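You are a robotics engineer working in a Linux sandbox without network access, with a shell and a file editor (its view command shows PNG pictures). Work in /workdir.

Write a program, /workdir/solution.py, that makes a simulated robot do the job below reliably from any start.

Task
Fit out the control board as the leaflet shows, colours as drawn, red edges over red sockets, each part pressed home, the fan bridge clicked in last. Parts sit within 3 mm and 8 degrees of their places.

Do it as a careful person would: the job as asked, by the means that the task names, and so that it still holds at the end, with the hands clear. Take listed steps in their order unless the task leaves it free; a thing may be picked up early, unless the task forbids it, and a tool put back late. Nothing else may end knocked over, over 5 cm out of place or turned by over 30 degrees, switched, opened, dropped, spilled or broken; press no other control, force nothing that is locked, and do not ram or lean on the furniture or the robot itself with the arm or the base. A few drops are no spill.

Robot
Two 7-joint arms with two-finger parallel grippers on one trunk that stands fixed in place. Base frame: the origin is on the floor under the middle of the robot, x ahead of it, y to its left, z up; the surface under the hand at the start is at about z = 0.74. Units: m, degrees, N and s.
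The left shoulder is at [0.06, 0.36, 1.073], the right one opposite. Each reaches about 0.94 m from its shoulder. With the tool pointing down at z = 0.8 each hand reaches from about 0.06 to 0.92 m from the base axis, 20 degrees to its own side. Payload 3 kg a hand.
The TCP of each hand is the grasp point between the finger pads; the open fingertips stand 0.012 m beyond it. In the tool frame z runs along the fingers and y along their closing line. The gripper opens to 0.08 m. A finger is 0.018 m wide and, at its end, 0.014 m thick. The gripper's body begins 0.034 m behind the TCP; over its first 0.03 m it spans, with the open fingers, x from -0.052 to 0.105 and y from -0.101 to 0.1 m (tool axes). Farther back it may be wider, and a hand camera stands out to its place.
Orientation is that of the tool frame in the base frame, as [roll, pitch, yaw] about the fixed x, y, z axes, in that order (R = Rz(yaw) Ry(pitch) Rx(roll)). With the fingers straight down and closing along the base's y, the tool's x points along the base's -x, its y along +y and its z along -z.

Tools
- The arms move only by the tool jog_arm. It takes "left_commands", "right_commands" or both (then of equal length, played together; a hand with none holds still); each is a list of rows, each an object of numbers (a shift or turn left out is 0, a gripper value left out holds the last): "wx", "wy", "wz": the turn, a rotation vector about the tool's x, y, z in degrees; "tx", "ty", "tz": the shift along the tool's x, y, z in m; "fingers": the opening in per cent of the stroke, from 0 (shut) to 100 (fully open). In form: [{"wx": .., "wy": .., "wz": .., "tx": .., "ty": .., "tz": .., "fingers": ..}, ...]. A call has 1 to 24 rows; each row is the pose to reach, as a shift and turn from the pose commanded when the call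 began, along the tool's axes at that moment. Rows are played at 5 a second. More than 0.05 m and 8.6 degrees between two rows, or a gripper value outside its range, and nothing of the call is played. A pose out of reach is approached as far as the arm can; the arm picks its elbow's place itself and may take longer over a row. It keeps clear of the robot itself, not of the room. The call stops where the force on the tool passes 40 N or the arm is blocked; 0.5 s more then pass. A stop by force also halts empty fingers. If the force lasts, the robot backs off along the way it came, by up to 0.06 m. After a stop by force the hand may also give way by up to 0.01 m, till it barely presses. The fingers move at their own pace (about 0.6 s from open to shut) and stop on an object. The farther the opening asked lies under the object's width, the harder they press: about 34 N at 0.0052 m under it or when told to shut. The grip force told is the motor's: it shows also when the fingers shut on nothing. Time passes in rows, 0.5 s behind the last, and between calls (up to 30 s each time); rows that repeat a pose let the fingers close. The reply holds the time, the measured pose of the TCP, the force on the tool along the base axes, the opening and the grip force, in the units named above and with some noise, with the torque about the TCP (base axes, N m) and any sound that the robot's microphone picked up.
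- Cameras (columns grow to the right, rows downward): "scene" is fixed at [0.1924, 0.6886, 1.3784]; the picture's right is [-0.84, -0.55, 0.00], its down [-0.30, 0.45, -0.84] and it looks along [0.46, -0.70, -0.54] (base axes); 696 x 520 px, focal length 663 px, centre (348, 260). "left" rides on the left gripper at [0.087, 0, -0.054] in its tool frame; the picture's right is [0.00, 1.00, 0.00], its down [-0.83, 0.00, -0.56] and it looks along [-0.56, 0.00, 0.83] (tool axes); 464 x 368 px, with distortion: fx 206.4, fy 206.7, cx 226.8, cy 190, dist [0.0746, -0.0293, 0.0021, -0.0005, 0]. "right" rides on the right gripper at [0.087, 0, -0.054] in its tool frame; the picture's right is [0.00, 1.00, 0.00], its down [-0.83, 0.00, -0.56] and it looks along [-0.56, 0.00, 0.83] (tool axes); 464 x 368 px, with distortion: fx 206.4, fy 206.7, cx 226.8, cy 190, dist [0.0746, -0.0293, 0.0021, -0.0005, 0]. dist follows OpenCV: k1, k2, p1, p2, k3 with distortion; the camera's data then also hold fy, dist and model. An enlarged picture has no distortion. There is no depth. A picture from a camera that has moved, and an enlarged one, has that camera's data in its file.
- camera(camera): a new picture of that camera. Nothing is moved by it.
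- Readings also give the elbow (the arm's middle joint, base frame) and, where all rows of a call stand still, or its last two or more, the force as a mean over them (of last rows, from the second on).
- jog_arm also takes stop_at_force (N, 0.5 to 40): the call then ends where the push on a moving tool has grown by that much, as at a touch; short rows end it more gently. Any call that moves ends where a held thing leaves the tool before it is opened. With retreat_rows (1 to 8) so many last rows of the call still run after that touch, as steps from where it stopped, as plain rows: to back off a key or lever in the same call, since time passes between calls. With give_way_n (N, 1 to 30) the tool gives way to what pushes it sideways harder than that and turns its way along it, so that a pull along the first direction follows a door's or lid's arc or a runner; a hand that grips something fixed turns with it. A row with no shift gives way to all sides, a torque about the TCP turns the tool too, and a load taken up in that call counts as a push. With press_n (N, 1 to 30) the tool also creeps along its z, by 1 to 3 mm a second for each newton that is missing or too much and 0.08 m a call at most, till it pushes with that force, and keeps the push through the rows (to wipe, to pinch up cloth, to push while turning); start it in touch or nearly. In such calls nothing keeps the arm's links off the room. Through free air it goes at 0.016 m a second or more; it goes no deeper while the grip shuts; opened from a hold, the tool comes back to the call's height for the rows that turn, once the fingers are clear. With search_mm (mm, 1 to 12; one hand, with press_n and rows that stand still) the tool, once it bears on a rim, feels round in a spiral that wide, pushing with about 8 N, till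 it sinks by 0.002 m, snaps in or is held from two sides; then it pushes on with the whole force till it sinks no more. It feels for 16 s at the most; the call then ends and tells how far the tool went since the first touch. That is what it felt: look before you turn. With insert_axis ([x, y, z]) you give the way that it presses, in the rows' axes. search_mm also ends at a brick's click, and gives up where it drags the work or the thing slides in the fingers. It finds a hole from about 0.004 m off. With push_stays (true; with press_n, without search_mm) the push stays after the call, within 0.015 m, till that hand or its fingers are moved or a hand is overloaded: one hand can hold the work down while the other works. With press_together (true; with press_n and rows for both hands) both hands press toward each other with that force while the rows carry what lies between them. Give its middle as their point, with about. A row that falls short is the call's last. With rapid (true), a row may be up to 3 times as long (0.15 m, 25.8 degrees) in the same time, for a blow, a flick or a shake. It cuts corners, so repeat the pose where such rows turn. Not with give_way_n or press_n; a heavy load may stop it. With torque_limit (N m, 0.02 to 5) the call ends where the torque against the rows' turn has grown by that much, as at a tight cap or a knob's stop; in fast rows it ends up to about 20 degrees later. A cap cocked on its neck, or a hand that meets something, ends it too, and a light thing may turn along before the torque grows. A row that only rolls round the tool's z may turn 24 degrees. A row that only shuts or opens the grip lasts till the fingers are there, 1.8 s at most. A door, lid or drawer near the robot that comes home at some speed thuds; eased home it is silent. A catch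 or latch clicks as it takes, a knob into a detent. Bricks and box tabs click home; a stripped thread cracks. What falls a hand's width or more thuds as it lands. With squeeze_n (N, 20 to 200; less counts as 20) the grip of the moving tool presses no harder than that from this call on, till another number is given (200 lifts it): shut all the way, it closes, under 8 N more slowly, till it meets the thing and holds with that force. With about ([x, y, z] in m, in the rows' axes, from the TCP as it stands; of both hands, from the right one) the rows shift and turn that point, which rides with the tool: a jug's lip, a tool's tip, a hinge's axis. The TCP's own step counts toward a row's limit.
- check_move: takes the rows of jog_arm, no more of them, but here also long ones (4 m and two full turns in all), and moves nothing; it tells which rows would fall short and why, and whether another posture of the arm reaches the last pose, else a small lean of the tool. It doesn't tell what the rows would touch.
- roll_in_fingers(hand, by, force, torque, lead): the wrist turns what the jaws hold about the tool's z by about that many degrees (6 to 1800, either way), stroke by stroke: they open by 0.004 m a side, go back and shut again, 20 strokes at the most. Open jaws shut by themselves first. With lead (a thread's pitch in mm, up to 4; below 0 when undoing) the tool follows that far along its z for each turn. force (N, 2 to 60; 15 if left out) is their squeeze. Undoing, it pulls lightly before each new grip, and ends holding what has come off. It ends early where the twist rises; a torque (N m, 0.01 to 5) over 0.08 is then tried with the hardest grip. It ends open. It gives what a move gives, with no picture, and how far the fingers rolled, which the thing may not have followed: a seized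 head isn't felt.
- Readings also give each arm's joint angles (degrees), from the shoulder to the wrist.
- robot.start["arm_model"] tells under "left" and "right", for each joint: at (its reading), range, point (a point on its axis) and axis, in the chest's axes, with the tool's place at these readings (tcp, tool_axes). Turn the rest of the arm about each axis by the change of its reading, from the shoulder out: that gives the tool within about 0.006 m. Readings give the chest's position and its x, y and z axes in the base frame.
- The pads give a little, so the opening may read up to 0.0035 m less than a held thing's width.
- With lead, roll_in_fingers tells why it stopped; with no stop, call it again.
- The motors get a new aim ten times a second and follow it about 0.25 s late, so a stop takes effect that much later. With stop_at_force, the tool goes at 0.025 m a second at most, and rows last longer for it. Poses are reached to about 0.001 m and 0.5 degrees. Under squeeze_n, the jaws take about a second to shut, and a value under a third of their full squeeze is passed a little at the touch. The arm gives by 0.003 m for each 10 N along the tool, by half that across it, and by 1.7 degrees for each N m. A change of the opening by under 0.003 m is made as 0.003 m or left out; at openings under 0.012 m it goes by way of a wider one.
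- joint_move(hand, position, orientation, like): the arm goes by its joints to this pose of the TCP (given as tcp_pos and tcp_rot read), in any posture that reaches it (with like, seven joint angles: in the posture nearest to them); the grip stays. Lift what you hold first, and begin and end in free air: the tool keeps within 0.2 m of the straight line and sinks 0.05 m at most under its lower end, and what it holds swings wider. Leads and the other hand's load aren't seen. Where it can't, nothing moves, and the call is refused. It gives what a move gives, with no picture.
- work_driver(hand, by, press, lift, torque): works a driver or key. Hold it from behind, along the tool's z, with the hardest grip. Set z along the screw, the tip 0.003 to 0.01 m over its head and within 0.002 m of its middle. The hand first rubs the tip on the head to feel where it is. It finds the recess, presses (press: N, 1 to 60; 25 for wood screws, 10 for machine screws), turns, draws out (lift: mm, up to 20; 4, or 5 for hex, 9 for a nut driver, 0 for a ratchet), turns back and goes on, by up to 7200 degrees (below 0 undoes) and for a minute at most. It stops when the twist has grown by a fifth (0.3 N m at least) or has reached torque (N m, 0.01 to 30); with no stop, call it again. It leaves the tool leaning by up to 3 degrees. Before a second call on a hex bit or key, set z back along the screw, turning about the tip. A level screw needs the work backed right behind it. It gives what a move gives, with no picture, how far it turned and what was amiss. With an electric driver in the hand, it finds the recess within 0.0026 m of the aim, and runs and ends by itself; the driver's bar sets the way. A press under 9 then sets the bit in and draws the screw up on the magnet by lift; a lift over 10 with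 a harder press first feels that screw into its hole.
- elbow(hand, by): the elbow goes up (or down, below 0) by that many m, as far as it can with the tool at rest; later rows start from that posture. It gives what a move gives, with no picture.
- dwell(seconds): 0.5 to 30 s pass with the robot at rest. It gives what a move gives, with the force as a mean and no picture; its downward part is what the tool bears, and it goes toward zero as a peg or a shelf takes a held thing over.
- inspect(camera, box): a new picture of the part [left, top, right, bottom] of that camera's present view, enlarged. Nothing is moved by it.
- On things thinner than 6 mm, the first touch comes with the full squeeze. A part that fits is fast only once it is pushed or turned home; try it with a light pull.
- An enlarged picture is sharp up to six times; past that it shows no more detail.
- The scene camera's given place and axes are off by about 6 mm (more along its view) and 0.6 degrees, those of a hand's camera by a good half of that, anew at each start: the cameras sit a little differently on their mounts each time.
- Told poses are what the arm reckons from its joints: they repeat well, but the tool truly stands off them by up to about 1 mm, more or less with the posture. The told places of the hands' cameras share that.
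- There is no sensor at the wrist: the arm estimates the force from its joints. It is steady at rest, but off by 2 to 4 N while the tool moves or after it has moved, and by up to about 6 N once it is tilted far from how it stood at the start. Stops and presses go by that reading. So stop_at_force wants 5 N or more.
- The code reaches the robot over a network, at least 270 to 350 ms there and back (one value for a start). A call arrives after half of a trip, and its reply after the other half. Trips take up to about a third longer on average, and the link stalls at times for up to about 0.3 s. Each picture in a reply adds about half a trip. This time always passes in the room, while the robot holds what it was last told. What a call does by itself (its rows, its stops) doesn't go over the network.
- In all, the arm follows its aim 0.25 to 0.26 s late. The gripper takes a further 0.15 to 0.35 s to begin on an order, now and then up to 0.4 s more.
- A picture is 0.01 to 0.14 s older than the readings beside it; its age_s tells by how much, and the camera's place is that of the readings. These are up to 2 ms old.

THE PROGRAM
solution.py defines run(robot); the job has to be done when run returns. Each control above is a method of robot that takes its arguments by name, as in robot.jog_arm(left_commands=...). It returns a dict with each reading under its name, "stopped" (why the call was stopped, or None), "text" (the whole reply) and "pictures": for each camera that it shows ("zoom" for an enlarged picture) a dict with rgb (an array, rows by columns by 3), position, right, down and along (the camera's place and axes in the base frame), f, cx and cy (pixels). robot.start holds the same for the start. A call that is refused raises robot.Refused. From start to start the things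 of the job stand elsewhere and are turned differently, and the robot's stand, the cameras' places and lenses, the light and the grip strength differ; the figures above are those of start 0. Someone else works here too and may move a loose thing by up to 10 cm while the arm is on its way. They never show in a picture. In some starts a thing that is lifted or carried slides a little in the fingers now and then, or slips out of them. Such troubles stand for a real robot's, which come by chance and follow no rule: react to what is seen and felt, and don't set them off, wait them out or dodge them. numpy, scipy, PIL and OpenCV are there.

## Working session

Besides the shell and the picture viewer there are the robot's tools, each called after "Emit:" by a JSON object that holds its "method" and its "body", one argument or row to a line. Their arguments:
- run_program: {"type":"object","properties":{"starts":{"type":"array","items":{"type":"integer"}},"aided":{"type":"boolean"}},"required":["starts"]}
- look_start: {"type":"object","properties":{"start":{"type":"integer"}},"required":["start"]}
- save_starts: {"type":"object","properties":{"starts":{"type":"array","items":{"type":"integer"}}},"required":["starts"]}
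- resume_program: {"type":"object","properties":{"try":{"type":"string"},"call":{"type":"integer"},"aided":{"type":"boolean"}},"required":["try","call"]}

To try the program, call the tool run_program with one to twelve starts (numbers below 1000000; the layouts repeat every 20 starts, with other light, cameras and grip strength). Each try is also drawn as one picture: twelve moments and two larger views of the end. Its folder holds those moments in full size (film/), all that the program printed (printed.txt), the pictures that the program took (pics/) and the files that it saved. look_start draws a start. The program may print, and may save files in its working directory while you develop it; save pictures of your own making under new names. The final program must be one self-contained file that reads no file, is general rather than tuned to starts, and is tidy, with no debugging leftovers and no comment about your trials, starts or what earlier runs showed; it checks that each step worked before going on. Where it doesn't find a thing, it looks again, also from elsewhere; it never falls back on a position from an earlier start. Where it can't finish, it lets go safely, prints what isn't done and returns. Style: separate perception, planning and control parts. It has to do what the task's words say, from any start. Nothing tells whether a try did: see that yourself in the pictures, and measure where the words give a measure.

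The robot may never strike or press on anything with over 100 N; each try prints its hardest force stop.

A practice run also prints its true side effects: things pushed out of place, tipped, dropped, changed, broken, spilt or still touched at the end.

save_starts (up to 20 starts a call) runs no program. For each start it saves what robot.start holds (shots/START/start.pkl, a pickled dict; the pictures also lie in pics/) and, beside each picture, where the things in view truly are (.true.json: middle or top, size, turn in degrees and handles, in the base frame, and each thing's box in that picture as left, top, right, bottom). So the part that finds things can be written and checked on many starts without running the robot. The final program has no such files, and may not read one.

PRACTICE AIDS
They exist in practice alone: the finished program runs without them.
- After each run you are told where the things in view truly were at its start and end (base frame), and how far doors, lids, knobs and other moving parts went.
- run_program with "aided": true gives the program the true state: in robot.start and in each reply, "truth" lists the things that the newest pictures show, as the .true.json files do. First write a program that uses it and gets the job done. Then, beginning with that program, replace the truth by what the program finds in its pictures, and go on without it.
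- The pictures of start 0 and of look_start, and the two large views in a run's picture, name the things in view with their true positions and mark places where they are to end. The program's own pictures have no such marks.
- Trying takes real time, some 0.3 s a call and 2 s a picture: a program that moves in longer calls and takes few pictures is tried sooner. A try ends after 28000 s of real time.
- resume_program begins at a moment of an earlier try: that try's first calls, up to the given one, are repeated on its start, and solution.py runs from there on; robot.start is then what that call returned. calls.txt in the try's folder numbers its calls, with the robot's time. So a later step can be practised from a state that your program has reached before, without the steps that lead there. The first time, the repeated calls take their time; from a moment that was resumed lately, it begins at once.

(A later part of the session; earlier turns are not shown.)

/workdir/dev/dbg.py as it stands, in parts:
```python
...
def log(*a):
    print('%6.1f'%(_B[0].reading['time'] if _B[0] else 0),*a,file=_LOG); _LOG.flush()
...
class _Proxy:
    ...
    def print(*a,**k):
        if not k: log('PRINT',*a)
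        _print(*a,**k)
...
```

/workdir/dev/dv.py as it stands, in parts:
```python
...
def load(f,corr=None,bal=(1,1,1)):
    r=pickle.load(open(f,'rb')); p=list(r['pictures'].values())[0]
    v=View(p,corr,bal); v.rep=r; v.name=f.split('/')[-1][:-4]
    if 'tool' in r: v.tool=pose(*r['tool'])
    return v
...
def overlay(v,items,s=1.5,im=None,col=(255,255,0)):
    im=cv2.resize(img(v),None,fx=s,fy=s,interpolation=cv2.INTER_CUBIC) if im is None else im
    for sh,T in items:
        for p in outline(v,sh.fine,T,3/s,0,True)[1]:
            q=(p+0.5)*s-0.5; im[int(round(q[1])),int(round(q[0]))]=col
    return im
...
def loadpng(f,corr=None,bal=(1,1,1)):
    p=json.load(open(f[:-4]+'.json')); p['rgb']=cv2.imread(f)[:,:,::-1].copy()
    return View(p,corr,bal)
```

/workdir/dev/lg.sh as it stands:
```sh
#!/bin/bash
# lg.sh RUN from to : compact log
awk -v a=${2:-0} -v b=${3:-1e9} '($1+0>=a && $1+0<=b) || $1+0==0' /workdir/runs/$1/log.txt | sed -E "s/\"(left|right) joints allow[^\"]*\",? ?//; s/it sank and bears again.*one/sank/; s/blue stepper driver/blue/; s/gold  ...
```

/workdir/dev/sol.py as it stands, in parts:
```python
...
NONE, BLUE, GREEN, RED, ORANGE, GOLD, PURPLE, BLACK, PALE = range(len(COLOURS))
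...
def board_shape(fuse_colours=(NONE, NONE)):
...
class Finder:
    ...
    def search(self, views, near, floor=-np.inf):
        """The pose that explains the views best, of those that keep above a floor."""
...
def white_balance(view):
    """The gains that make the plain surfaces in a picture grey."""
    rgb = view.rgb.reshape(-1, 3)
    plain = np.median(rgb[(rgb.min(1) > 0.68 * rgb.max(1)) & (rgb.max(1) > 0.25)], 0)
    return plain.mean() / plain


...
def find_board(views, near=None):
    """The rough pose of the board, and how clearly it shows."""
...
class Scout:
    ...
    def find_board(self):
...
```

```bash
cd /workdir; awk '$2>575 && $2<625' runs/020_start21/calls.txt; ls runs/020_start21/pics | grep png | sed -n '75,110p' | tr '\n' ' '; cat dev/tile.py
```

```text
261 575.6 s joint_move
262 579.0 s joint_move
263 580.2 s jog_arm
264 580.6 s inspect
265 582.1 s jog_arm
266 583.9 s jog_arm
267 585.4 s jog_arm
268 586.9 s jog_arm
269 588.1 s jog_arm
270 588.5 s inspect
271 594.8 s joint_move
272 596.2 s joint_move
273 598.4 s jog_arm
274 600.7 s jog_arm
275 602.4 s jog_arm
276 604.3 s jog_arm
277 605.6 s joint_move
278 607.3 s jog_arm
279 607.7 s inspect
280 610.3 s joint_move
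281 610.7 s camera
282 612.9 s joint_move
283 613.2 s camera
284 616.1 s joint_move
285 617.9 s joint_move
286 620.0 s jog_arm
287 620.4 s camera
288 622.4 s joint_move
289 622.9 s camera
1088_right.png 1091_zoom.png 1093_zoom.png 1095_zoom.png 1099_zoom.png 1103_zoom.png 1106_zoom.png 1109_zoom.png 110_zoom.png 1112_zoom.png 1115_zoom.png 1118_zoom.png 1121_zoom.png 1125_zoom.png 1127_zoom.png 1129_zoom.png 1132_zoom.png 1136_zoom.png 1139_zoom.png 1142_zoom.png 1145_zoom.png 1148_zoom.png 1151_zoom.png 1154_zoom.png 1157_zoom.png 1161_zoom.png 1165_zoom.png 1168_zoom.png 1171_zoom.png 1174_zoom.png 1177_left.png 1179_left.png 117_zoom.png 1182_right.png 1184_right.png 1186_right.png import sys,cv2,numpy as np
# tile.py out cols scale [rot] files...
out,cols,sc=sys.argv[1],int(sys.argv[2]),float(sys.argv[3]); fs=sys.argv[4:]
rot=False
if fs[0]=='rot': rot=True; fs=fs[1:]
ims=[cv2.imread(f) for f in fs]
if rot: ims=[i[::-1,::-1] for i in ims]
ims=[cv2.resize(i,None,fx=sc,fy=sc,interpolation=cv2.INTER_CUBIC if sc>=1 else cv2.INTER_AREA) for i in ims]
h=max(i.shape[0] for i in ims); w=max(i.shape[1] for i in ims)
W=np.zeros((h*((len(ims)+cols-1)//cols),w*cols,3),np.uint8)
for k,i in enumerate(ims):
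    i=i.copy(); cv2.putText(i,fs[k].split('/')[-1][:-4],(3,12),0,0.4,(255,255,0),1)
    W[k//cols*h:k//cols*h+i.shape[0],k%cols*w:k%cols*w+i.shape[1]]=i
cv2.imwrite(out,W)
```

```bash
cd /workdir/runs/020_start21/pics; ls | grep png | grep -E "^2[6-9][0-9]_" | tr '\n' ' '; python3 ../../../dev/tile.py /workdir/v/a.png 3 1 rot $(ls | grep png | grep -E "^2[6-9][0-9]_" | head -6)
```

```text
261_zoom.png 267_zoom.png 273_zoom.png 277_zoom.png 283_zoom.png 292_zoom.png 297_zoom.png 298_right.png 
```

View /workdir/v/a.png

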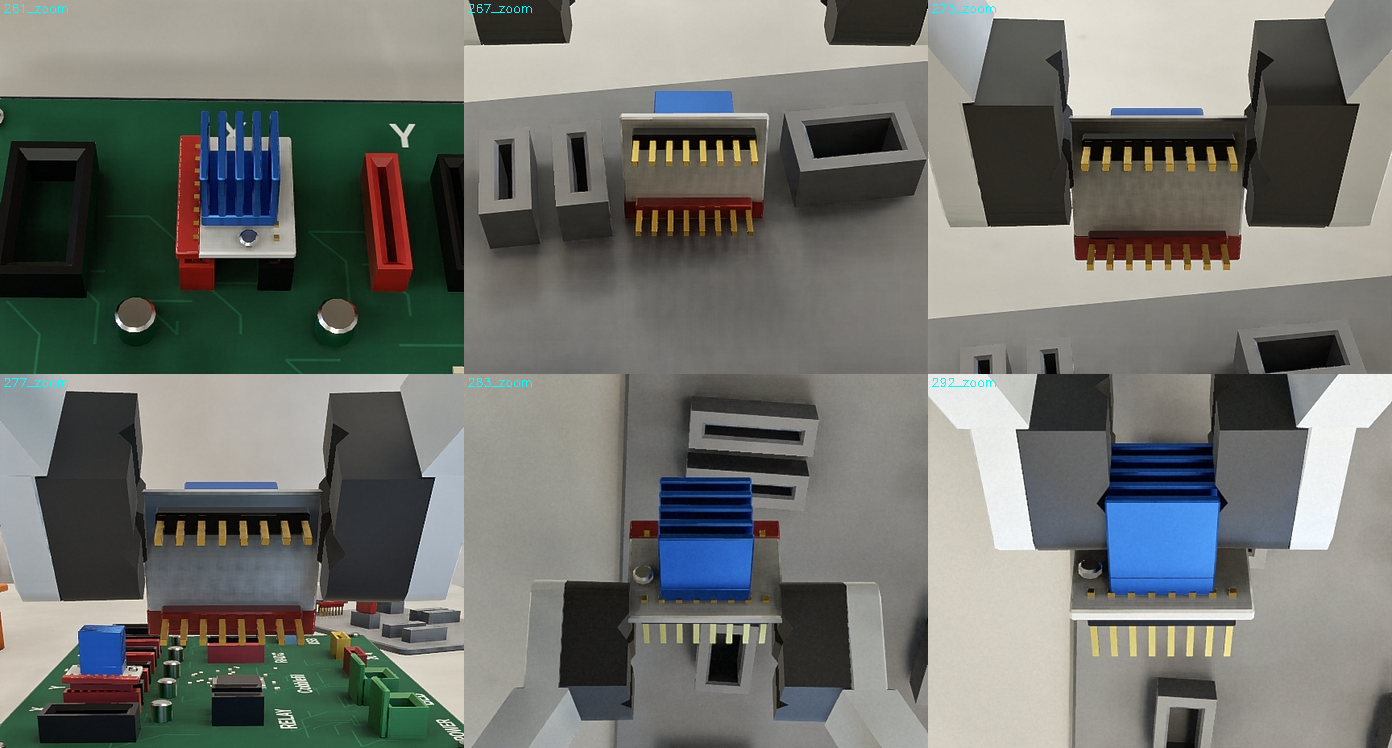

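```bash
cd /workdir/runs/020_start21/pics; ls | grep png | grep -E "^3[0-9][0-9]_" | tr '\n' ' '; python3 ../../../dev/tile.py /workdir/v/a.png 3 1 rot $(ls | grep png | grep -E "^3[0-9][0-9]_" | sed -n 2,7p)
```

```text
304_zoom.png 309_zoom.png 315_zoom.png 325_zoom.png 327_left.png 329_left.png 333_right.png 335_right.png 337_right.png 339_right.png 341_zoom.png 343_zoom.png 347_zoom.png 349_zoom.png 351_zoom.png 353_zoom.png 355_zoom.png 357_zoom.png 359_zoom.png 361_zoom.png 363_zoom.png 366_zoom.png 371_zoom.png 373_zoom.png 375_zoom.png 377_zoom.png 381_zoom.png 383_zoom.png 385_zoom.png 387_zoom.png 390_zoom.png 392_zoom.png 394_zoom.png 397_zoom.png 399_zoom.png 
```

View /workdir/v/a.png

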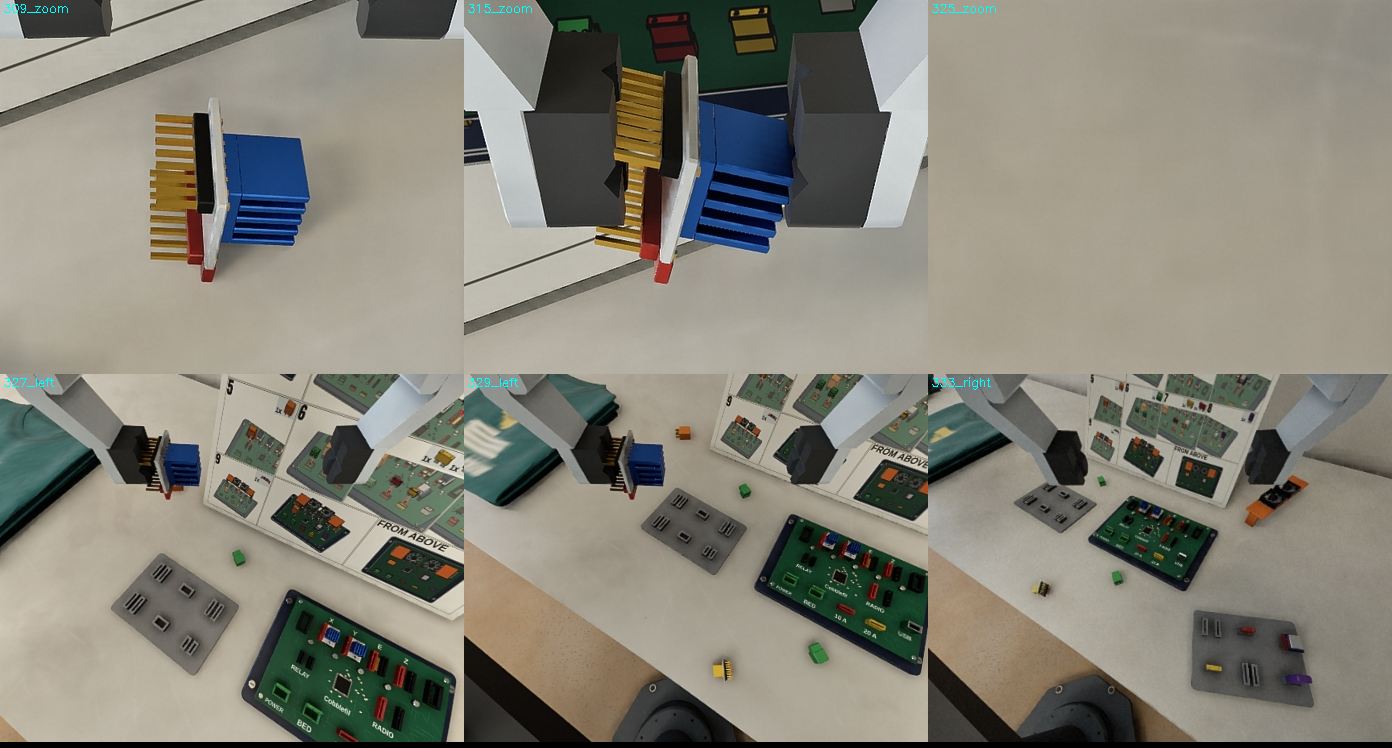

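```bash
cd /workdir; grep -n -B14 "clicked, but" runs/020_start24/log.txt | cut -c1-170 | head -24; grep -h -A3 "press CLICK" runs/020_start*/log.txt | grep -E "FAIL" | cut -c1-150; echo; for s in runs/020_start*; do awk '/SEAT/{k=$4} /press CLICK/{p=1;next} p&&/conf/{print k,$3,$5,$6,$7,$8,$9,$10,$11,$12,$13,$14; p=0}' $s/log.txt; done | sort -n | awk '{k=$1; s=substr($3,2); c=substr($4,2); n[k]++; if(!(k in ms)||s<ms[k])ms[k]=s; if(!(k in mc)||c<mc[k])mc[k]=c; a[k]=a[k]" "s"/"c} END{for(k in n)print k,a[k]}' | sort -n
```

```text
138- 821.5 PASS left top w15.6 tip8.8 close[-1.  0.  0.] m0.58 z0.81
139- 834.3   hand OK o071 s0.91 c0.96 [-0.  -0.3 -0.3] [ 0.  0. -0.] T err [-1.5 -0.3  0. ] tilt 25/25
140- 840.4   conf OK o072 s0.96 c0.90 [ 0.1  1.3 -0. ] [0.2 0.1 0.3] T err [-1.2  0.6  0.8] tilt 25/25
141- 845.5    shut right 0.0144
142- 845.5   closed right 0.0144 30.8 [0.9, 0.5, 0.7]
143- 852.0   hand OK o073 s0.83 c0.72 [-0.1  0.1 -0. ] [-0.1 -0.2  0.1] T err [-2.2  0.8  0.9] tilt 25/25
144- 852.0 SEAT right 7
145- 861.1   hand OK o074 s0.78 c0.77 [ 0.   0.2 -0.1] [ 0.3  0.2 -0.2] T err [-1.1  1.4  0.8] tilt 0/1
146- 861.1   board o075_board [ 0.9  3.6 -1.3] [-0.  -0.  -0.2] s0.57
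147- 875.9   press CLICK 25 ['search_mm'] [-0.4  0.4  0.1] [ 1.3  0.1 -1. ] 0.0144
148- 879.3   conf OK o076 s0.50 c0.96 [-0.7 -2.1 -1.4] [-0.4  0.2  0.1] T err [-0.4  1.  -2.7] tilt 0/0
149- 883.7   conf OK o077 s0.52 c0.95 [-1.  -1.7 -1.7] [-0.7  0.4  0.1] T err [-0.   1.3 -3. ] tilt 0/1
150- 887.2   conf FAIL o078 s0.14 c0.88 [0. 0. 0.] [0. 0. 0.] T err [ 1.7  0.3 -1.3] tilt 0/0
151- 892.9   conf OK o079 s0.86 c0.97 [-0.6 -3.   0.7] [ 0.3 -0.1  0. ] T err [-1.3  0.9 -0.6] tilt 0/0
152: 892.9 PRINT Trouble: the terminal plug clicked, but does not show in its place.
 887.2   conf FAIL o078 s0.14 c0.88 [0. 0. 0.] [0. 0. 0.] T err [ 1.7  0.3 -1.3] tilt 0/0
 607.9   conf FAIL o049 s0.00 c0.20 [0. 0. 0.] [-0.  0.  0.] T err [ 65.3 -60.8  -0.2] tilt 0/0

0  0.78/0.84 0.79/0.86 0.80/0.85 0.83/0.85 0.84/0.86 0.85/0.86 0.85/0.86 0.85/0.88 0.87/0.83 0.88/0.86 0.89/0.86
1  0.58/0.92 0.63/0.96 0.73/0.94 0.74/0.95 0.75/0.93 0.75/0.97 0.78/0.96 0.78/0.97 0.81/0.96 0.82/0.95 0.84/0.96
2  0.55/0.71 0.58/0.75 0.68/0.82 0.72/0.79 0.74/0.84 0.76/0.74 0.76/0.85 0.77/0.80 0.79/0.88 0.82/0.83
3  0.77/0.84 0.79/0.85 0.80/0.87 0.82/0.83 0.82/0.86 0.83/0.86 0.83/0.87 0.83/0.87 0.84/0.86 0.84/0.87
4  0.74/0.83 0.78/0.85 0.80/0.84 0.84/0.83 0.85/0.80 0.86/0.87 0.86/0.93 0.87/0.83 0.92/0.89 0.93/0.87
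5  0.88/0.97 0.88/0.98 0.93/0.83 0.93/0.97 0.94/0.89 0.95/0.82 0.95/0.97 0.95/0.99 0.95/0.99 0.95/0.99 0.96/0.82 0.96/0.84
6  0.74/0.94 0.84/0.95 0.85/0.95 0.85/0.97 0.86/0.88 0.86/0.95 0.88/0.87 0.88/0.92 0.89/0.93 0.89/0.93
7  0.50/0.96 0.81/0.87 0.82/0.89 0.82/0.95 0.83/0.95 0.85/0.90 0.85/0.94 0.85/0.97 0.87/0.88 0.91/0.95
8  0.76/0.93 0.80/0.95 0.81/0.95 0.86/0.93 0.87/0.95 0.89/0.93 0.89/0.93 0.89/0.93 0.89/0.94
9  0.69/0.91 0.70/0.93 0.74/0.86 0.77/0.92 0.81/0.90 0.82/0.86 0.84/0.94 0.85/0.91 0.87/0.94
10  0.77/0.95 0.82/0.91 0.82/0.95 0.84/0.89 0.85/0.97 0.87/0.95 0.87/0.96 0.87/0.96 0.93/0.89
11  0.83/0.92 0.83/0.92 0.83/0.94 0.83/0.94 0.85/0.96 0.86/0.94 0.86/0.97 0.87/0.94 0.89/0.96
```

```bash
cd /workdir; for s in runs/020_start*; do echo $s $(grep -h " board o" $s/log.txt | sed -E 's/.*_board (\[[^]]*\]|False).* s([0-9.]+)/\1\2/; s/ +/,/g' | tr '\n' ' '); done | cut -c1-330; grep -B6 -A8 "FAIL o049" runs/020_start31/log.txt | cut -c1-170; grep -n "Trouble" runs/020_start*/log.txt | grep -v start21 | grep -v start24 | cut -c1-150
```

```text
runs/020_start20 False0.16 False0.14 False0.18
runs/020_start21 [-1.,-1.3,0.4]0.80 [-0.6,-0.5,-0.4]0.86 [-0.,-0.1,0.,]0.80
runs/020_start22 [1.6,0.4,0.2]0.78 [,0.5,0.2,-0.3]0.80 [,1.,0.2,-0.1]0.74 [,0.2,-0.2,-0.2]0.69 [-0.2,0.5,-0.3]0.77 [-0.1,0.3,-0.2]0.77 [,0.2,0.2,-0.2]0.82 [,0.4,-0.3,-0.2]0.90 [,0.1,-0.,-0.1]0.80 [,0.2,-0.1,-0.,]0.60 [,0.1,-0.,-0.6]0.74 [-0.,0.,0.1]0.79 [0.2,0.,0.4]0.84 [-0.2,0.5,-0.1]0.75
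runs/020_start23 [,3.6,-0.8,0.6]0.76 [-0.2,-0.6,-0.1]0.83 [-0.9,0.4,-0.2]0.79 [-0.2,-0.7,0.1]0.82 [,0.5,-0.7,-0.1]0.87 [-0.7,0.3,0.4]0.80 [-0.7,-0.3,0.3]0.86 [-0.1,-1.4,0.1]0.74 [-0.6,-0.1,-0.2]0.59 [-0.9,0.4,0.3]0.78 [-0.7,-0.1,0.1]0.75 [-0.2,0.3,-0.,]0.83 [-0.7,0.6,-0.,]0.77
runs/020_start24 [,0.4,-3.1,0.4]0.80 [,1.2,-0.3,0.2]0.83 [-0.2,0.3,0.2]0.79 [,1.3,-0.2,0.1]0.79 [0.2,0.,0.1]0.78 [,0.2,-0.1,0.1]0.78 [-0.5,0.4,0.3]0.85 [-0.6,0.6,0.5]0.76 [,0.9,3.6,-1.3]0.57
runs/020_start25 [3.3,1.5,0.7]0.77 [-0.6,-0.1,0.3]0.81 [-0.3,-1.,-0.6]0.89 [-0.6,0.3,0.2]0.70 [-0.6,0.9,-0.3]0.75 [-0.1,-1.3,0.1]0.81 [-0.6,-0.2,0.2]0.84 [-0.9,0.8,0.5]0.66 False0.47 [-0.3,0.6,0.4]0.80 [-0.2,0.3,0.6]0.77 [-0.4,0.8,0.3]0.63 [-0.8,0.8,-0.1]0.67
runs/020_start27 [-0.1,3.6,0.3]0.77 [-0.3,0.3,0.2]0.83 [,0.5,1.,-0.7]0.83 [0.7,0.1,0.4]0.76 [-0.2,0.1,-0.1]0.81 [,1.5,0.5,-0.,]0.68 [1.4,0.7,0.3]0.70 [-0.3,0.1,0.1]0.88 [-0.3,0.1,0.1]0.87 [,0.1,0.3,-0.1]0.61 [-0.4,-0.1,-0.2]0.78 [-0.3,-0.1,-0.,]0.73 [0.2,0.2,0.4]0.86 [-0.2,0.3,-0.,]0.66
runs/020_start28 [1.3,2.6,0.7]0.75 [-1.6,-0.9,0.2]0.80 [-1.7,0.3,-0.3]0.65 [-1.4,-0.,0.3]0.59 [-1.5,0.9,-0.2]0.64 [-1.1,1.,1.,]0.65 [-1.9,-0.5,0.1]0.88 [0.1,1.2,0.2]0.75 False0.31 [-1.,0.7,0.8]0.71 [-1.6,0.6,0.5]0.67 [-0.1,0.9,0.2]0.77 [-1.1,1.1,-0.1]0.70
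runs/020_start29 [,0.4,-6.7,0.6]0.83 [,0.1,-1.5,-0.1]0.81 [-0.1,0.2,0.4]0.75 [0.1,0.3,0.8]0.82 [0.1,0.5,0.1]0.75 [-0.2,0.1,1.2]0.66 [-0.2,-1.5,0.2]0.89 [-0.4,0.4,0.7]0.70 [-0.2,-0.1,0.5]0.59 [-0.4,-0.5,0.4]0.74 [-0.2,-0.2,0.5]0.73 [-0.,0.,0.5]0.85 [-0.2,0.1,0.3]0.70
runs/020_start31 [-5.,1.5,0.2]0.76 [-2.6,0.7,-0.2]0.76 [-1.1,0.8,-0.5]0.74 [-2.6,0.8,0.2]0.73 [-2.8,1.2,-0.2]0.81 [-0.5,0.6,0.3]0.63 [-2.6,0.4,-0.,]0.85 [-2.8,0.6,0.3]0.73 [-3.1,0.5,0.3]0.74 [-2.1,1.2,-0.6]0.67 False0.15 [-0.3,0.1,-0.3]0.70 [-0.7,0.1,0.2]0.75 [-0.9,0.,-0.3]0.61 [-0.6,0.9,0.3]0.72
runs/020_start32 [1.4,2.5,0.5]0.79 [-0.3,0.2,0.2]0.82 [-0.3,0.1,-0.1]0.73 [-0.2,0.5,0.2]0.74 [,0.1,0.,-0.2]0.73 [-0.1,-0.,0.1]0.83 [-0.6,0.1,0.1]0.87 [-0.1,-0.3,0.2]0.77 [-0.2,0.,-0.1]0.58 [-0.3,-0.3,-0.4]0.75 [-0.6,-0.3,-0.2]0.69 [,0.,-0.3,0.3]0.83 [-0.2,0.2,0.1]0.72
runs/020_start35 [3.7,2.4,0.3]0.79 [,0.9,-0.3,0.2]0.73 [0.3,0.7,0.1]0.81 [,0.3,-0.2,-0.3]0.75 [,0.4,0.6,-0.,]0.83 [-0.2,-0.2,0.4]0.71 [-0.4,0.1,0.6]0.61 [0.6,1.7,0.3]0.67 False0.39 [-0.2,-0.1,-0.4]0.77 [-0.,-0.3,0.1]0.74 [,0.1,-0.,0.3]0.84 [-0.2,-0.,-0.3]0.77
runs/020_start22/log.txt:59: 501.5 PRINT Trouble: the blue stepper driver has shifted in the fingers.
runs/020_start22/log.txt:110: 761.6 PRINT Trouble: the gold stepper driver did not click home.
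runs/020_start22/log.txt:133: 843.8 PRINT Trouble: the relay has shifted in the fingers.
runs/020_start22/log.txt:197:1110.6 PRINT Trouble: no firmware stick is within reach.
runs/020_start23/log.txt:83: 568.4 PRINT Trouble: the gold stepper driver has shifted in the fingers.
runs/020_start23/log.txt:113: 717.0 PRINT Trouble: the relay slipped out of the fingers.
runs/020_start23/log.txt:204:1134.9 PRINT Trouble: the fan bridge slipped out of the fingers.
runs/020_start25/log.txt:44: 350.0 PRINT Trouble: the blue stepper driver has shifted in the fingers.
runs/020_start25/log.txt:63: 437.3 PRINT Trouble: the blue stepper driver has shifted in the fingers.
runs/020_start25/log.txt:100: 633.4 PRINT Trouble: the radio module slipped out of the fingers.
runs/020_start25/log.txt:113: 746.1 PRINT Trouble: the radio module has shifted in the fingers.
runs/020_start25/log.txt:210:1151.0 PRINT Trouble: the fan bridge slipped out of the fingers.
runs/020_start27/log.txt:95: 641.5 PRINT Trouble: the radio module did not click home.
runs/020_start28/log.txt:44: 356.9 PRINT Trouble: the blue stepper driver has shifted in the fingers.
runs/020_start28/log.txt:90: 610.2 PRINT Trouble: the radio module is no longer where it was.
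runs/020_start28/log.txt:179: 992.3 PRINT Trouble: the firmware stick slipped out of the fingers.
runs/020_start28/log.txt:193:1171.2 PRINT Trouble: no firmware stick is within reach.
runs/020_start28/log.txt:203:1297.1 PRINT Trouble: no firmware stick is within reach.
runs/020_start28/log.txt:210:1377.4 PRINT Trouble: no firmware stick is within reach.
runs/020_start28/log.txt:234:1485.0 PRINT Trouble: the fan bridge slipped out of the fingers.
runs/020_start31/log.txt:75: 516.3 PRINT Trouble: the gold stepper driver has shifted in the fingers.
runs/020_start31/log.txt:126: 769.1 PRINT Trouble: the relay clicked, but does not show in its place.
runs/020_start31/log.txt:148: 924.2 PRINT Trouble: the relay clicked, but does not show in its place.
runs/020_start32/log.txt:59: 445.3 PRINT Trouble: the blue stepper driver has shifted in the fingers.
runs/020_start32/log.txt:78: 532.1 PRINT Trouble: the gold stepper driver has shifted in the fingers.
```

View /workdir/runs/020_start24/o075_board.jpg

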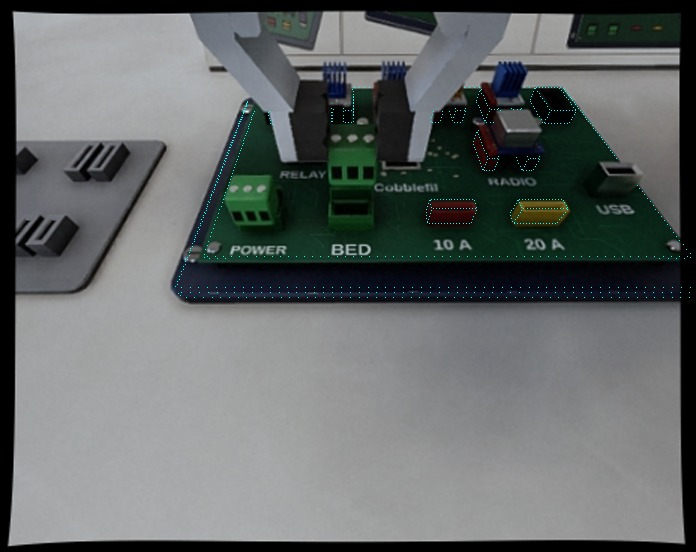

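```bash
cd /workdir; sed -n 104,170p runs/020_start31/log.txt | cut -c1-190
```

```text
 659.5    play right {'stop_at_force': 6} ["stopped in row 6 (right hand): the force on the tool changed by as much as was asked; the commanded pose now lies on the row's line, as far along 
 659.5    jog short right [ 0.4 -0.2 -0.9] [ 0.1 -0.1  0.1]
 669.2   identify o056_id relay [360.  70.   8.] T err [ 1.8 -1.   0. ] tilt 90/90
 669.2 PICK relay right w21.9 lean0 own90 m0.79 at [ 0. -8.  4.] close [-1.  0.  0.]
 682.4   conf OK o057 s0.87 c0.73 [0.2 0.3 0. ] [-0.1  0.  -0.3] T err [ 2.  -1.  -0.3] tilt 90/90
 688.4    shut right 0.0213
 688.4   closed right 0.0213 35.2 [0.0, -0.9, 1.6]
 691.1   hand OK o058 s0.76 c0.52 [ 0.1 -0.3  0.2] [ 0.3  1.2 -0.1] T err [ 1.5 -0.5  0.1] tilt 90/90
 691.1 PASS right top w21.9 tip16.7 close[-1.  0.  0.] m0.90 z0.82
 709.0   hand OK o059 s0.77 c0.77 [-0. -0. -0.] [-0.2 -0.2  0.1] T err [ 1.2 -1.2  0.1] tilt 65/65
 719.3   conf OK o060 s0.89 c0.96 [0.4 1.  1.3] [-0.1 -0.2 -0. ] T err [2.5 0.2 0.4] tilt 65/65
 724.4    shut left 0.021
 724.4   closed left 0.021 34.7 [-1.2, 2.2, 3.8]
 732.5   hand OK o061 s0.95 c0.94 [-0.8  0.5 -0.8] [-0.4  0.1 -0. ] T err [ 2.3  0.8 -0.4] tilt 65/66
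 732.5 SEAT left 5
 738.7   hand OK o062 s0.82 c0.94 [-0.  -0.7  0.5] [-0.  -0.  -0.1] T err [1.3 0.7 0.5] tilt 0/0
 738.7   board o063_board [-2.6  0.4 -0. ] [0.1 0.  0.1] s0.85
 753.6   press CLICK 25 ['search_mm'] [-2.4 -1.5  0.6] [1.4 1.1 0.4] 0.021
 757.1   conf OK o064 s0.94 c0.89 [ 0.5 -1.1  2.7] [2.7 1.9 0.1] T err [1.3 0.2 1.4] tilt 4/3
 760.9   conf OK o065 s0.95 c0.92 [ 0.6 -1.6  2.8] [2.7 1.9 0.1] T err [0.8 0.2 1.6] tilt 4/3
 763.8   conf OK o066 s0.95 c0.93 [ 1.9 -0.4  2.3] [2.7 1.6 0.1] T err [ 2.  -1.1  1. ] tilt 4/3
 769.1   conf OK o067 s0.92 c0.87 [-1.1 -1.1  3.3] [2.6 2.3 0.1] T err [1.3 1.8 2.1] tilt 4/4
 769.1 PRINT Trouble: the relay clicked, but does not show in its place.
 769.1 SURVEY 1
 822.5   identify o068_id None None None
 829.3   identify o069_id None None None
 842.9   identify o070_id None None None
 857.0   identify o071_id None None None
 869.1   identify o072_id relay [-64.  -2.  36.] T err [2.2 0.4 0.5] tilt 4/3
 869.1 surveyed; missing [] holders 2 leaflet [ 37. 142.   0.]
 869.1 PICK relay left w15.9 lean3 own0 m1.23 at [-0.   0.  24.4] close [ 0. -1.  0.]
 875.7   conf OK o073 s0.79 c0.84 [ 1.6 -0.2  0.8] [-0.2 -0.4 -0. ] T err [2.3 2.  1.3] tilt 4/4
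 881.4    shut left 0.015
 881.4   closed left 0.015 34.7 [0.3, 1.5, 1.5]
 882.8    play left {} ['heard: pop'] [-0.1, 2.0, 0.8]
 884.0   hand OK o074 s0.80 c0.75 [-0.8  0.  -0.7] [-0.8  0.4  0. ] T err [2.6 1.9 0.5] tilt 4/4
 884.0 SEAT left 5
 890.5   hand OK o075 s0.82 c0.81 [-0.   0.  -0.1] [ 0.  -0.1 -0. ] T err [2.8 1.8 1.1] tilt 0/0
 890.5   board o076_board [-2.8  0.6  0.3] [-0.  0.  0.] s0.73
 905.3   press CLICK 25 ['search_mm'] [ 4.  -1.1  1. ] [ 0.   1.9 -0.1] 0.015
 908.8   conf OK o077 s0.96 c0.82 [ 1.7 -0.1  2.3] [ 0.2  2.  -0.3] T err [2.3 2.2 2.4] tilt 2/2
 916.1   conf OK o078 s0.95 c0.94 [-0.7  1.8  2.4] [ 0.2  2.4 -0.3] T err [ 0.4 -0.1  2.5] tilt 2/2
 919.0   conf OK o079 s0.93 c0.90 [-1.9  0.4  1.8] [ 0.1  2.7 -0.2] T err [ 1.8 -1.3  1.9] tilt 2/3
 924.2   conf OK o080 s0.92 c0.87 [1.2 1.2 2.2] [ 0.5  2.  -0.2] T err [1.  1.7 2.3] tilt 2/2
 924.2 PRINT Trouble: the relay clicked, but does not show in its place.
 924.2 SURVEY 2
 967.8   identify o081_id None None None
 983.9   identify o082_id relay [-65.  -1.  35.] T err [2.7 0.4 0.2] tilt 2/2
 983.9 surveyed; missing [] holders 2 leaflet [ 37. 142.   0.]
 983.9 PICK relay left w15.9 lean2 own0 m-0.33 at [-0.   0.  24.4] close [0. 1. 0.]
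 995.4   conf OK o083 s0.81 c0.86 [-1.5 -0.4  1.5] [-0.2  0.2 -0.1] T err [2.4 2.  1.7] tilt 2/2
1001.2    shut left 0.0152
1001.2   closed left 0.0152 35.4 [0.8, 1.9, 1.2]
1002.7    play left {} ['heard: pop'] [1.5, 0.4, -0.2]
1003.9   hand OK o084 s0.82 c0.80 [ 0.6 -0.2 -0.5] [1.4 0.4 0.2] T err [2.1 1.1 0.2] tilt 2/2
1003.9 SEAT left 5
1009.5   hand OK o085 s0.87 c0.81 [ 0.1 -0.  -0.2] [-0.   0.3 -0.1] T err [1.9 1.7 0.5] tilt 0/0
1009.5   board o086_board [-3.1  0.5  0.3] [-0.  0. -0.] s0.74
1019.9   press CLICK 25 ['search_mm'] [-3.9  1.   0.7] [ 0.1  0.1 -0.1] 0.015
1023.4   conf OK o087 s0.96 c0.84 [-1.4  0.4  2.3] [-0.1 -0.2 -0.2] T err [2.4 2.8 2.4] tilt 0/0
1030.5   conf OK o088 s0.96 c0.95 [ 0.8 -1.5  2.3] [-0.1 -0.4 -0.1] T err [0.6 0.7 2.4] tilt 0/0
1033.5   conf OK o089 s0.91 c0.92 [ 2.2 -0.2  1.4] [-0.2 -0.7 -0.1] T err [ 1.9 -0.6  1.5] tilt 0/1
1033.5 PICK terminal plug right w15.6 lean0 own90 m-0.06 at [ 0.   4.6 -3. ] close [1. 0. 0.]
1047.9   conf OK o090 s0.93 c0.94 [ 1.  -0.8 -0.6] [0.2 0.  0.1] T err [ 1.9 -0.6 -0.5] tilt 90/90
1053.2    shut right 0.0147
1053.2   closed right 0.0147 35.4 [1.3, 1.3, 1.4]
1055.9   hand OK o091 s0.87 c0.73 [0.2 0.4 0.3] [ 0.1 -0.3 -0.3] T err [ 1.8 -0.7 -0.6] tilt 90/90
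```

```bash
cd /workdir/dev; cat dv.py; cat > t30.py <<'E'
from ck import *
import json
def pic(f):
    d=json.load(open(f[:-4]+'.json')); d['rgb']=cv2.imread(f)[:,:,::-1].copy(); return d
d=pic('../runs/020_start20/pics/005_right.png'); print({k:v for k,v in d.items() if k!='rgb'})
E
python3 t30.py
```

```text
import pickle,glob,sys,time
from sol import *
np.set_printoptions(precision=2,suppress=True,linewidth=200)
def load(f,corr=None,bal=(1,1,1)):
    r=pickle.load(open(f,'rb')); p=list(r['pictures'].values())[0]
    v=View(p,corr,bal); v.rep=r; v.name=f.split('/')[-1][:-4]
    if 'tool' in r: v.tool=pose(*r['tool'])
    return v
def img(v): return np.clip(v.rgb[:,:,::-1]*255,0,255).astype(np.uint8).copy()
def rect(v,T,xr,yr,z,s=5,grid=10):
    xs=np.arange(xr[0],xr[1],1/s); ys=np.arange(yr[1],yr[0],-1/s)
    P=np.stack(list(np.meshgrid(xs,ys))+[np.full((len(ys),len(xs)),z)],-1)*MM
    im=cv2.remap(img(v),v.pixels(P,T).astype(np.float32),None,cv2.INTER_CUBIC)
    o=im.copy()
    for x in np.arange(np.ceil(xr[0]/grid)*grid,xr[1],grid):
        u=int((x-xr[0])*s); cv2.line(o,(u,0),(u,len(ys)),(255,255,0),1); cv2.putText(im,'%d'%x,(u,10),0,0.35,(0,255,255),1)
    for y in np.arange(np.ceil(yr[0]/grid)*grid,yr[1],grid):
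        u=int((yr[1]-y)*s); cv2.line(o,(0,u),(len(xs),u),(255,255,0),1); cv2.putText(im,'%d'%y,(0,u),0,0.35,(0,255,255),1)
    return cv2.addWeighted(im,0.75,o,0.25,0)
def overlay(v,items,s=1.5,im=None,col=(255,255,0)):
    im=cv2.resize(img(v),None,fx=s,fy=s,interpolation=cv2.INTER_CUBIC) if im is None else im
    for sh,T in items:
        for p in outline(v,sh.fine,T,3/s,0,True)[1]:
            q=(p+0.5)*s-0.5; im[int(round(q[1])),int(round(q[0]))]=col
    return im
def tile(ims,cols,out,rot=True,names=None):
    h=max(i.shape[0] for i in ims); w=max(i.shape[1] for i in ims)
    W=np.zeros((h*((len(ims)+cols-1)//cols),w*cols,3),np.uint8)
    for k,i in enumerate(ims):
        i=(i[::-1,::-1] if rot else i).copy()
        if names: cv2.putText(i,str(names[k]),(3,12),0,0.42,(0,0,0),3); cv2.putText(i,str(names[k]),(3,12),0,0.42,(0,255,255),1)
        W[k//cols*h:k//cols*h+i.shape[0],k%cols*w:k%cols*w+i.shape[1]]=i
    cv2.imwrite('/workdir/v/'+out+'.png',W)
def unpv(L):
    out=[]
    for d in L:
        T=d['told']; v=View(dict(rgb=d['rgb'],f=d['f'],cx=d['centre'][0]+.5,cy=d['centre'][1]+.5,position=T[:3,3],down=T[:3,1],along=T[:3,2]),inverse(T)@d['camera'],[255/200]*3)
        v.open=d['open'].astype(np.float32); v.expected=np.unpackbits(d['expected'])[:v.expected.size].reshape(v.expected.shape).astype(np.float32); v.hidden_by=[(Shape(b),F) for b,F in d['hidden']]; out.append(v)
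    return out
import json
def loadpng(f,corr=None,bal=(1,1,1)):
    p=json.load(open(f[:-4]+'.json')); p['rgb']=cv2.imread(f)[:,:,::-1].copy()
    return View(p,corr,bal)
{'position': [0.3411, -0.0985, 1.1027], 'right': [0.0001, 1.0, 0.0022], 'down': [0.8253, -0.0014, 0.5646], 'along': [0.5646, 0.0018, -0.8253], 'f': 206.4, 'cx': 226.8, 'cy': 190.0, 'fy': 206.7, 'dist': [0.0746, -0.0293, 0.0021, -0.0005, 0], 'model': 'radial', 'age_s': 0.043}
```

View /workdir/runs/020_start20/pics/005_right.png

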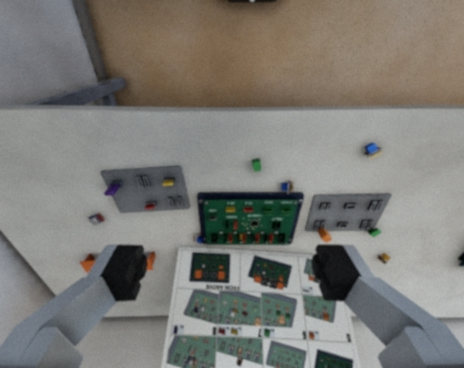

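```bash
cd /workdir/dev; export OMP_NUM_THREADS=1; cat > t30.py <<'E'
from ck import *
import re
for r in sorted(glob.glob('../runs/020_*')):
    f=sorted(glob.glob(r+'/pics/00[3-9]_right.png'))[0]
    v0=loadpng(r+'/pics/000_right.png'); v=loadpng(f,None,white_balance(v0))
    T,c=find_board([v]); m=re.search(r'sockets.*\] \[(.*)\]',open(r+'/log.txt').read())
    print(r[-7:],(T[:3,3]*1000).round(),'%.2f'%c,'yaw %.1f'%np.degrees(np.arctan2(T[1,0],T[0,0])),m and m.group(1))
    if 'start20' in r:
        im=overlay(v,[(board_shape(),T)],3); g=cv2.resize((v.colours[...,GREEN]*255).astype(np.uint8),None,fx=3,fy=3)
        cv2.imwrite('../v/a.png',np.hstack([im[450:850,500:1000],cv2.cvtColor(g,8)[450:850,500:1000]]))
E
python3 t30.py
```

```text
start20 [668. -48. 740.] 0.74 yaw -90.0 None
start21 [538. -52. 740.] 0.84 yaw -90.0 537.04 -50.68 740.  
start22 [ 633. -147.  740.] 0.77 yaw -88.9  633.77 -148.28  740.  
start23 [637. -45. 740.] 0.65 yaw -88.9 635.9 -48.6 740. 
start24 [487. -48. 740.] 0.83 yaw -90.0 483.53 -48.75 740.  
start25 [585. -45. 740.] 0.76 yaw -90.0 586.53 -48.34 740.  
start27 [ 480. -150.  740.] 0.83 yaw -90.0  483.62 -149.89  740.  
start28 [585. -50. 740.] 0.64 yaw -90.0 587.57 -51.35 740.  
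start29 [693. -48. 740.] 0.68 yaw -90.0 686.59 -48.71 740.  
start31 [635. -57. 740.] 0.69 yaw -90.0 636.47 -51.62 740.  
start32 [633. -50. 740.] 0.77 yaw -88.9 635.85 -51.37 740.  
start35 [632. -47. 740.] 0.72 yaw -88.9 634.12 -50.35 740.  
```

View /workdir/v/a.png

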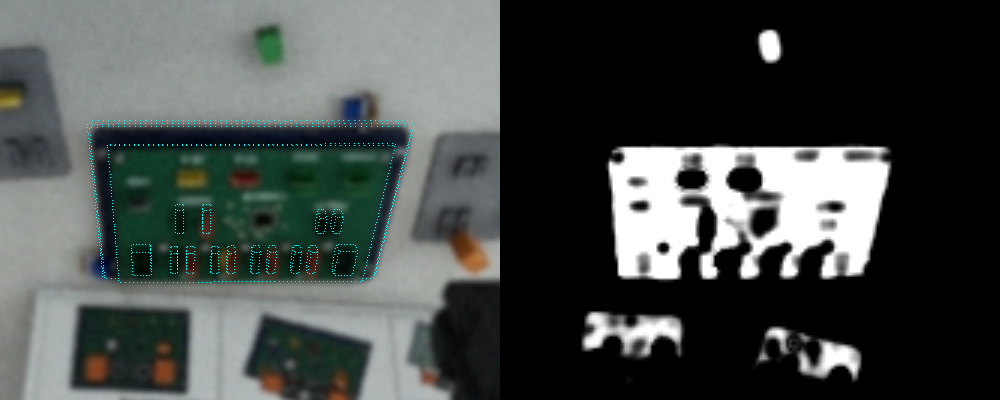

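```bash
cd /workdir; grep -h -E "sockets|calib" runs/015_start0/log.txt; ls shots | tr '\n' ' '; python3 -c "
import json
for t in json.load(open('shots/0/pics/000_right.true.json'))['things'] if isinstance(json.load(open('shots/0/pics/000_right.true.json')),dict) else json.load(open('shots/0/pics/000_right.true.json')):
    if 'board' in t['name']: print(t)
"; grep -h calib runs/020*/log.txt | awk '{print $3,$4,$5,$6,$7,$8,$9,$10,$11}'
```

```text
  32.2 calib left [ 0.5 -2.   1.7] [ 0.3 -0.3  0.2]
  54.9 calib right [2.3 2.3 0.3] [-0.2 -0.1  0.2]
  58.5 sockets [0, 1, 3, 2, 4, 5, 6, 7, 9, 8, 10, 11] [684.05 -50.97 740.  ]
0 1 10 11 12 13 14 15 16 17 18 19 2 3 4 5 6 7 8 9 left [-1.7 -3.1 -4.3] [ 0.2 0.3 -0.3] 
right [-0.4 4.4 3.7] [-0.4 -0.6 0.1]  
left [1.1 0.7 4.7] [ 0.6 -0. -0. ]
right [ 0.5 -1.6 -0.8] [0. 0.1 0.2] 
left [-1. 1.4 3.3] [ 0.4 -0. -0.2] 
right [-0.3 -0.5 -1.5] [ 0.1 -0.1 0.4] 
left [ 1.9 -1.1 2.5] [-0.1 -0.2 -0.1] 
right [-1.8 -1.5 8.5] [ 0.1 -0.3 0.3] 
left [ 0.7 -0.6 -7. ] [0.3 0.1 0.2]
right [-1.4 -3. 2.8] [ 0. 0.2 -0. ]
left [ 2.3 1.5 -4.5] [-0. 0.1 0.1] 
right [-1.1 -0.4 5. ] [-0.1 -0.3 -0.2] 
left [ 1.6 3.9 -1.4] [ 0.5 0. -0.
right [-0.1 1.7 4.9] [-0.1 0.1 -0. ] 
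left [ 2. 4.3 -0.6] [0.1 0.2 0.2] 
right [-0.1 0.7 10.3] [ 0.2 -0.2 0.3] 
left [-0.3 2.1 -6.5] [-0. 0.3 0.1]  
right [ 4.5 -3.1 1.7] [ 0.5 -0.5 0.1]
left [ 0.4 -0. -3.9] [ 0.2 0.3 -0.1]
right [ 3.5 -2.8 -4.3] [ 0.1 -0.1 0.3]
left [ 1.6 1.3 -2.2] [-0.2 -0.1 -0.3] 
right [-0.8 -0.1 -3.7] [0. 0. 0.1]  
left [-1.2 0.8 -6.1] [ 0.4 -0.2 0.1] 
right [-3.8 0.1 4.4] [0. 0. 0.1]  
```

```bash
cd /workdir; dev/lg.sh 020_start22 690 800 190; echo; dev/lg.sh 020_start27 580 680 190
```

```text
 697.1   hand OK o061 s0.97 c0.89 [ 0.  -0.  -0.1] [ 0.1 -0.1 -0. ] T err [-1.3  0.2 -0.5] tilt 53/52
 705.7   conf OK o062 s0.75 c0.83 [-0.3 -0.2 -1.5] [-0.3  0.7 -0.3] T err [-1.8  2.  -1.8] tilt 53/52
 716.5   closed right 0.0121 39.6 [-3.1, 1.4, -1.4]
 724.6   hand OK o063 s0.57 c0.82 [-1.5 -0.  -0.5] [-0.1 -1.3  0.3] T err [-2.5  1.2 -3. ] tilt 53/53
 724.6 SEAT right 2
 746.7   hand OK o064 s0.77 c0.83 [ 0.7 -0.1  0.5] [-0.1 -0.4 -0.2] T err [-1.1  3.6 -1.7] tilt 0/0
 746.7   board o065_board [-0.2  0.5 -0.3] [ 0.  -0.1 -0. ] s0.77
 758.6   press NOCLICK 25 ['search_mm'] [ 2.7 -0.5 -1.2] [ 0.1 -0.3 -0.1] 0.0121
 761.6   hand OK o066 s0.86 c0.89 [-0. -0.  0.] [-0.1 -0.4 -0.1] T err [-0.6  3.2 -1.3] tilt 0/1
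 761.6 PRINT Trouble: the gold did not click home.
 761.6 SEAT right 2
 765.7   hand OK o067 s0.81 c0.84 [0.1 0.  0.1] [ 0.2  0.2 -0.2] T err [-1.6  3.7 -1.5] tilt 1/0
 765.7   board o068_board [-0.1  0.3 -0.2] [ 0.  -0.1 -0. ] s0.77
 776.9   press CLICK 30 ['search_mm'] [-1.2  0.3 -1.7] [ 0.6  0.2 -0.4] 0.0121
 780.3   conf OK o069 s0.76 c0.85 [-0.1  0.1  0.1] [ 0.7  3.4 -0.8] T err [-1.   1.8  0. ] tilt 2/3
 780.3 PICK radio module right w16.1 lean24 own0 m0.94 at [ 0.   0.  19.7] close [-1.  0.  0.]
 789.6   conf OK o070 s0.94 c0.86 [ 2.1 -0.6 -1.2] [-0.   0.  -0.3] T err [-1.3  1.7 -0.2] tilt 24/24
 794.7   closed right 0.0148 39.2 [0.6, -0.1, -0.6]
 797.2   hand OK o071 s0.85 c0.95 [ 0.4 -0.4 -0.3] [-0.2  0.5  0.1] T err [-1.   1.2 -0.1] tilt 23/23
 797.2 SEAT right 4

 588.8   press CLICK 25 ['search_mm'] [-1.9 -0.3 -1.6] [-0.2  0.5 -0. ] 0.0123
 592.1   conf OK o047 s0.82 c0.83 [ 0.3 -0.2  0.3] [ 0.   2.2 -0.5] T err [-1.5 -0.1  0.2] tilt 1/2
 592.1 PICK radio module left w16.1 lean15 own15 m0.61 at [ 0.  -3.2 20.7] close [1. 0. 0.]
 601.9   conf OK o048 s0.83 c0.86 [-0.7  0.4 -0.4] [ 0.4 -0.   0.1] T err [-0.9 -1.  -0.6] tilt 0/1
 607.6   closed left 0.015 30.0 [0.2, -0.6, 1.2]
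 610.3   hand OK o049 s0.91 c0.91 [ 0.  -0.2 -0.1] [ 0.   0.3 -0.1] T err [-0.3 -0.5 -0.8] tilt 0/1
 610.3 SEAT left 4
 623.2   hand OK o050 s0.76 c0.83 [ 0.1 -0.1  0.4] [-0.8 -0.2 -0.3] T err [-1.5 -1.2  0.4] tilt 0/1
 623.2   board o051_board [ 1.5  0.5 -0. ] [ 0.1 -0.   0.1] s0.68
 638.5   press NOCLICK 25 ['search_mm'] [ 1.2 -2.5  0.6] [ 1.7 -0.6 -0.4] 0.015
 641.5   hand OK o052 s0.72 c0.88 [-0.2  1.   0.8] [7.9 0.4 0.2] T err [-1.8 -1.  -0.6] tilt 9/8
 641.5 PRINT Trouble: the radio module did not click home.
 641.5 SEAT left 4
 649.2   hand OK o053 s0.76 c0.88 [-0.1  0.3  0.4] [0.4 0.5 0.2] T err [-1.6 -1.2 -0.2] tilt 1/1
 649.2   board o054_board [1.4 0.7 0.3] [ 0. -0.  0.] s0.70
 663.2   press CLICK 30 ['search_mm'] [ 1.1 -0.4 -0.9] [-0.5 -0.4 -0.4] 0.015
 666.7   conf OK o055 s0.80 c0.84 [-0.1  0.2  0.8] [ 2.1 -1.2 -0.2] T err [-0.7 -0.9  1.1] tilt 0/3
 666.7 PICK relay left w21.9 lean0 own90 m0.72 at [0. 8. 4.] close [1. 0. 0.]
 676.5   conf OK o056 s0.85 c0.93 [ 0.7 -0.  -0.6] [-0.1  0.1  0.1] T err [-1.  -0.5 -0. ] tilt 90/90
```

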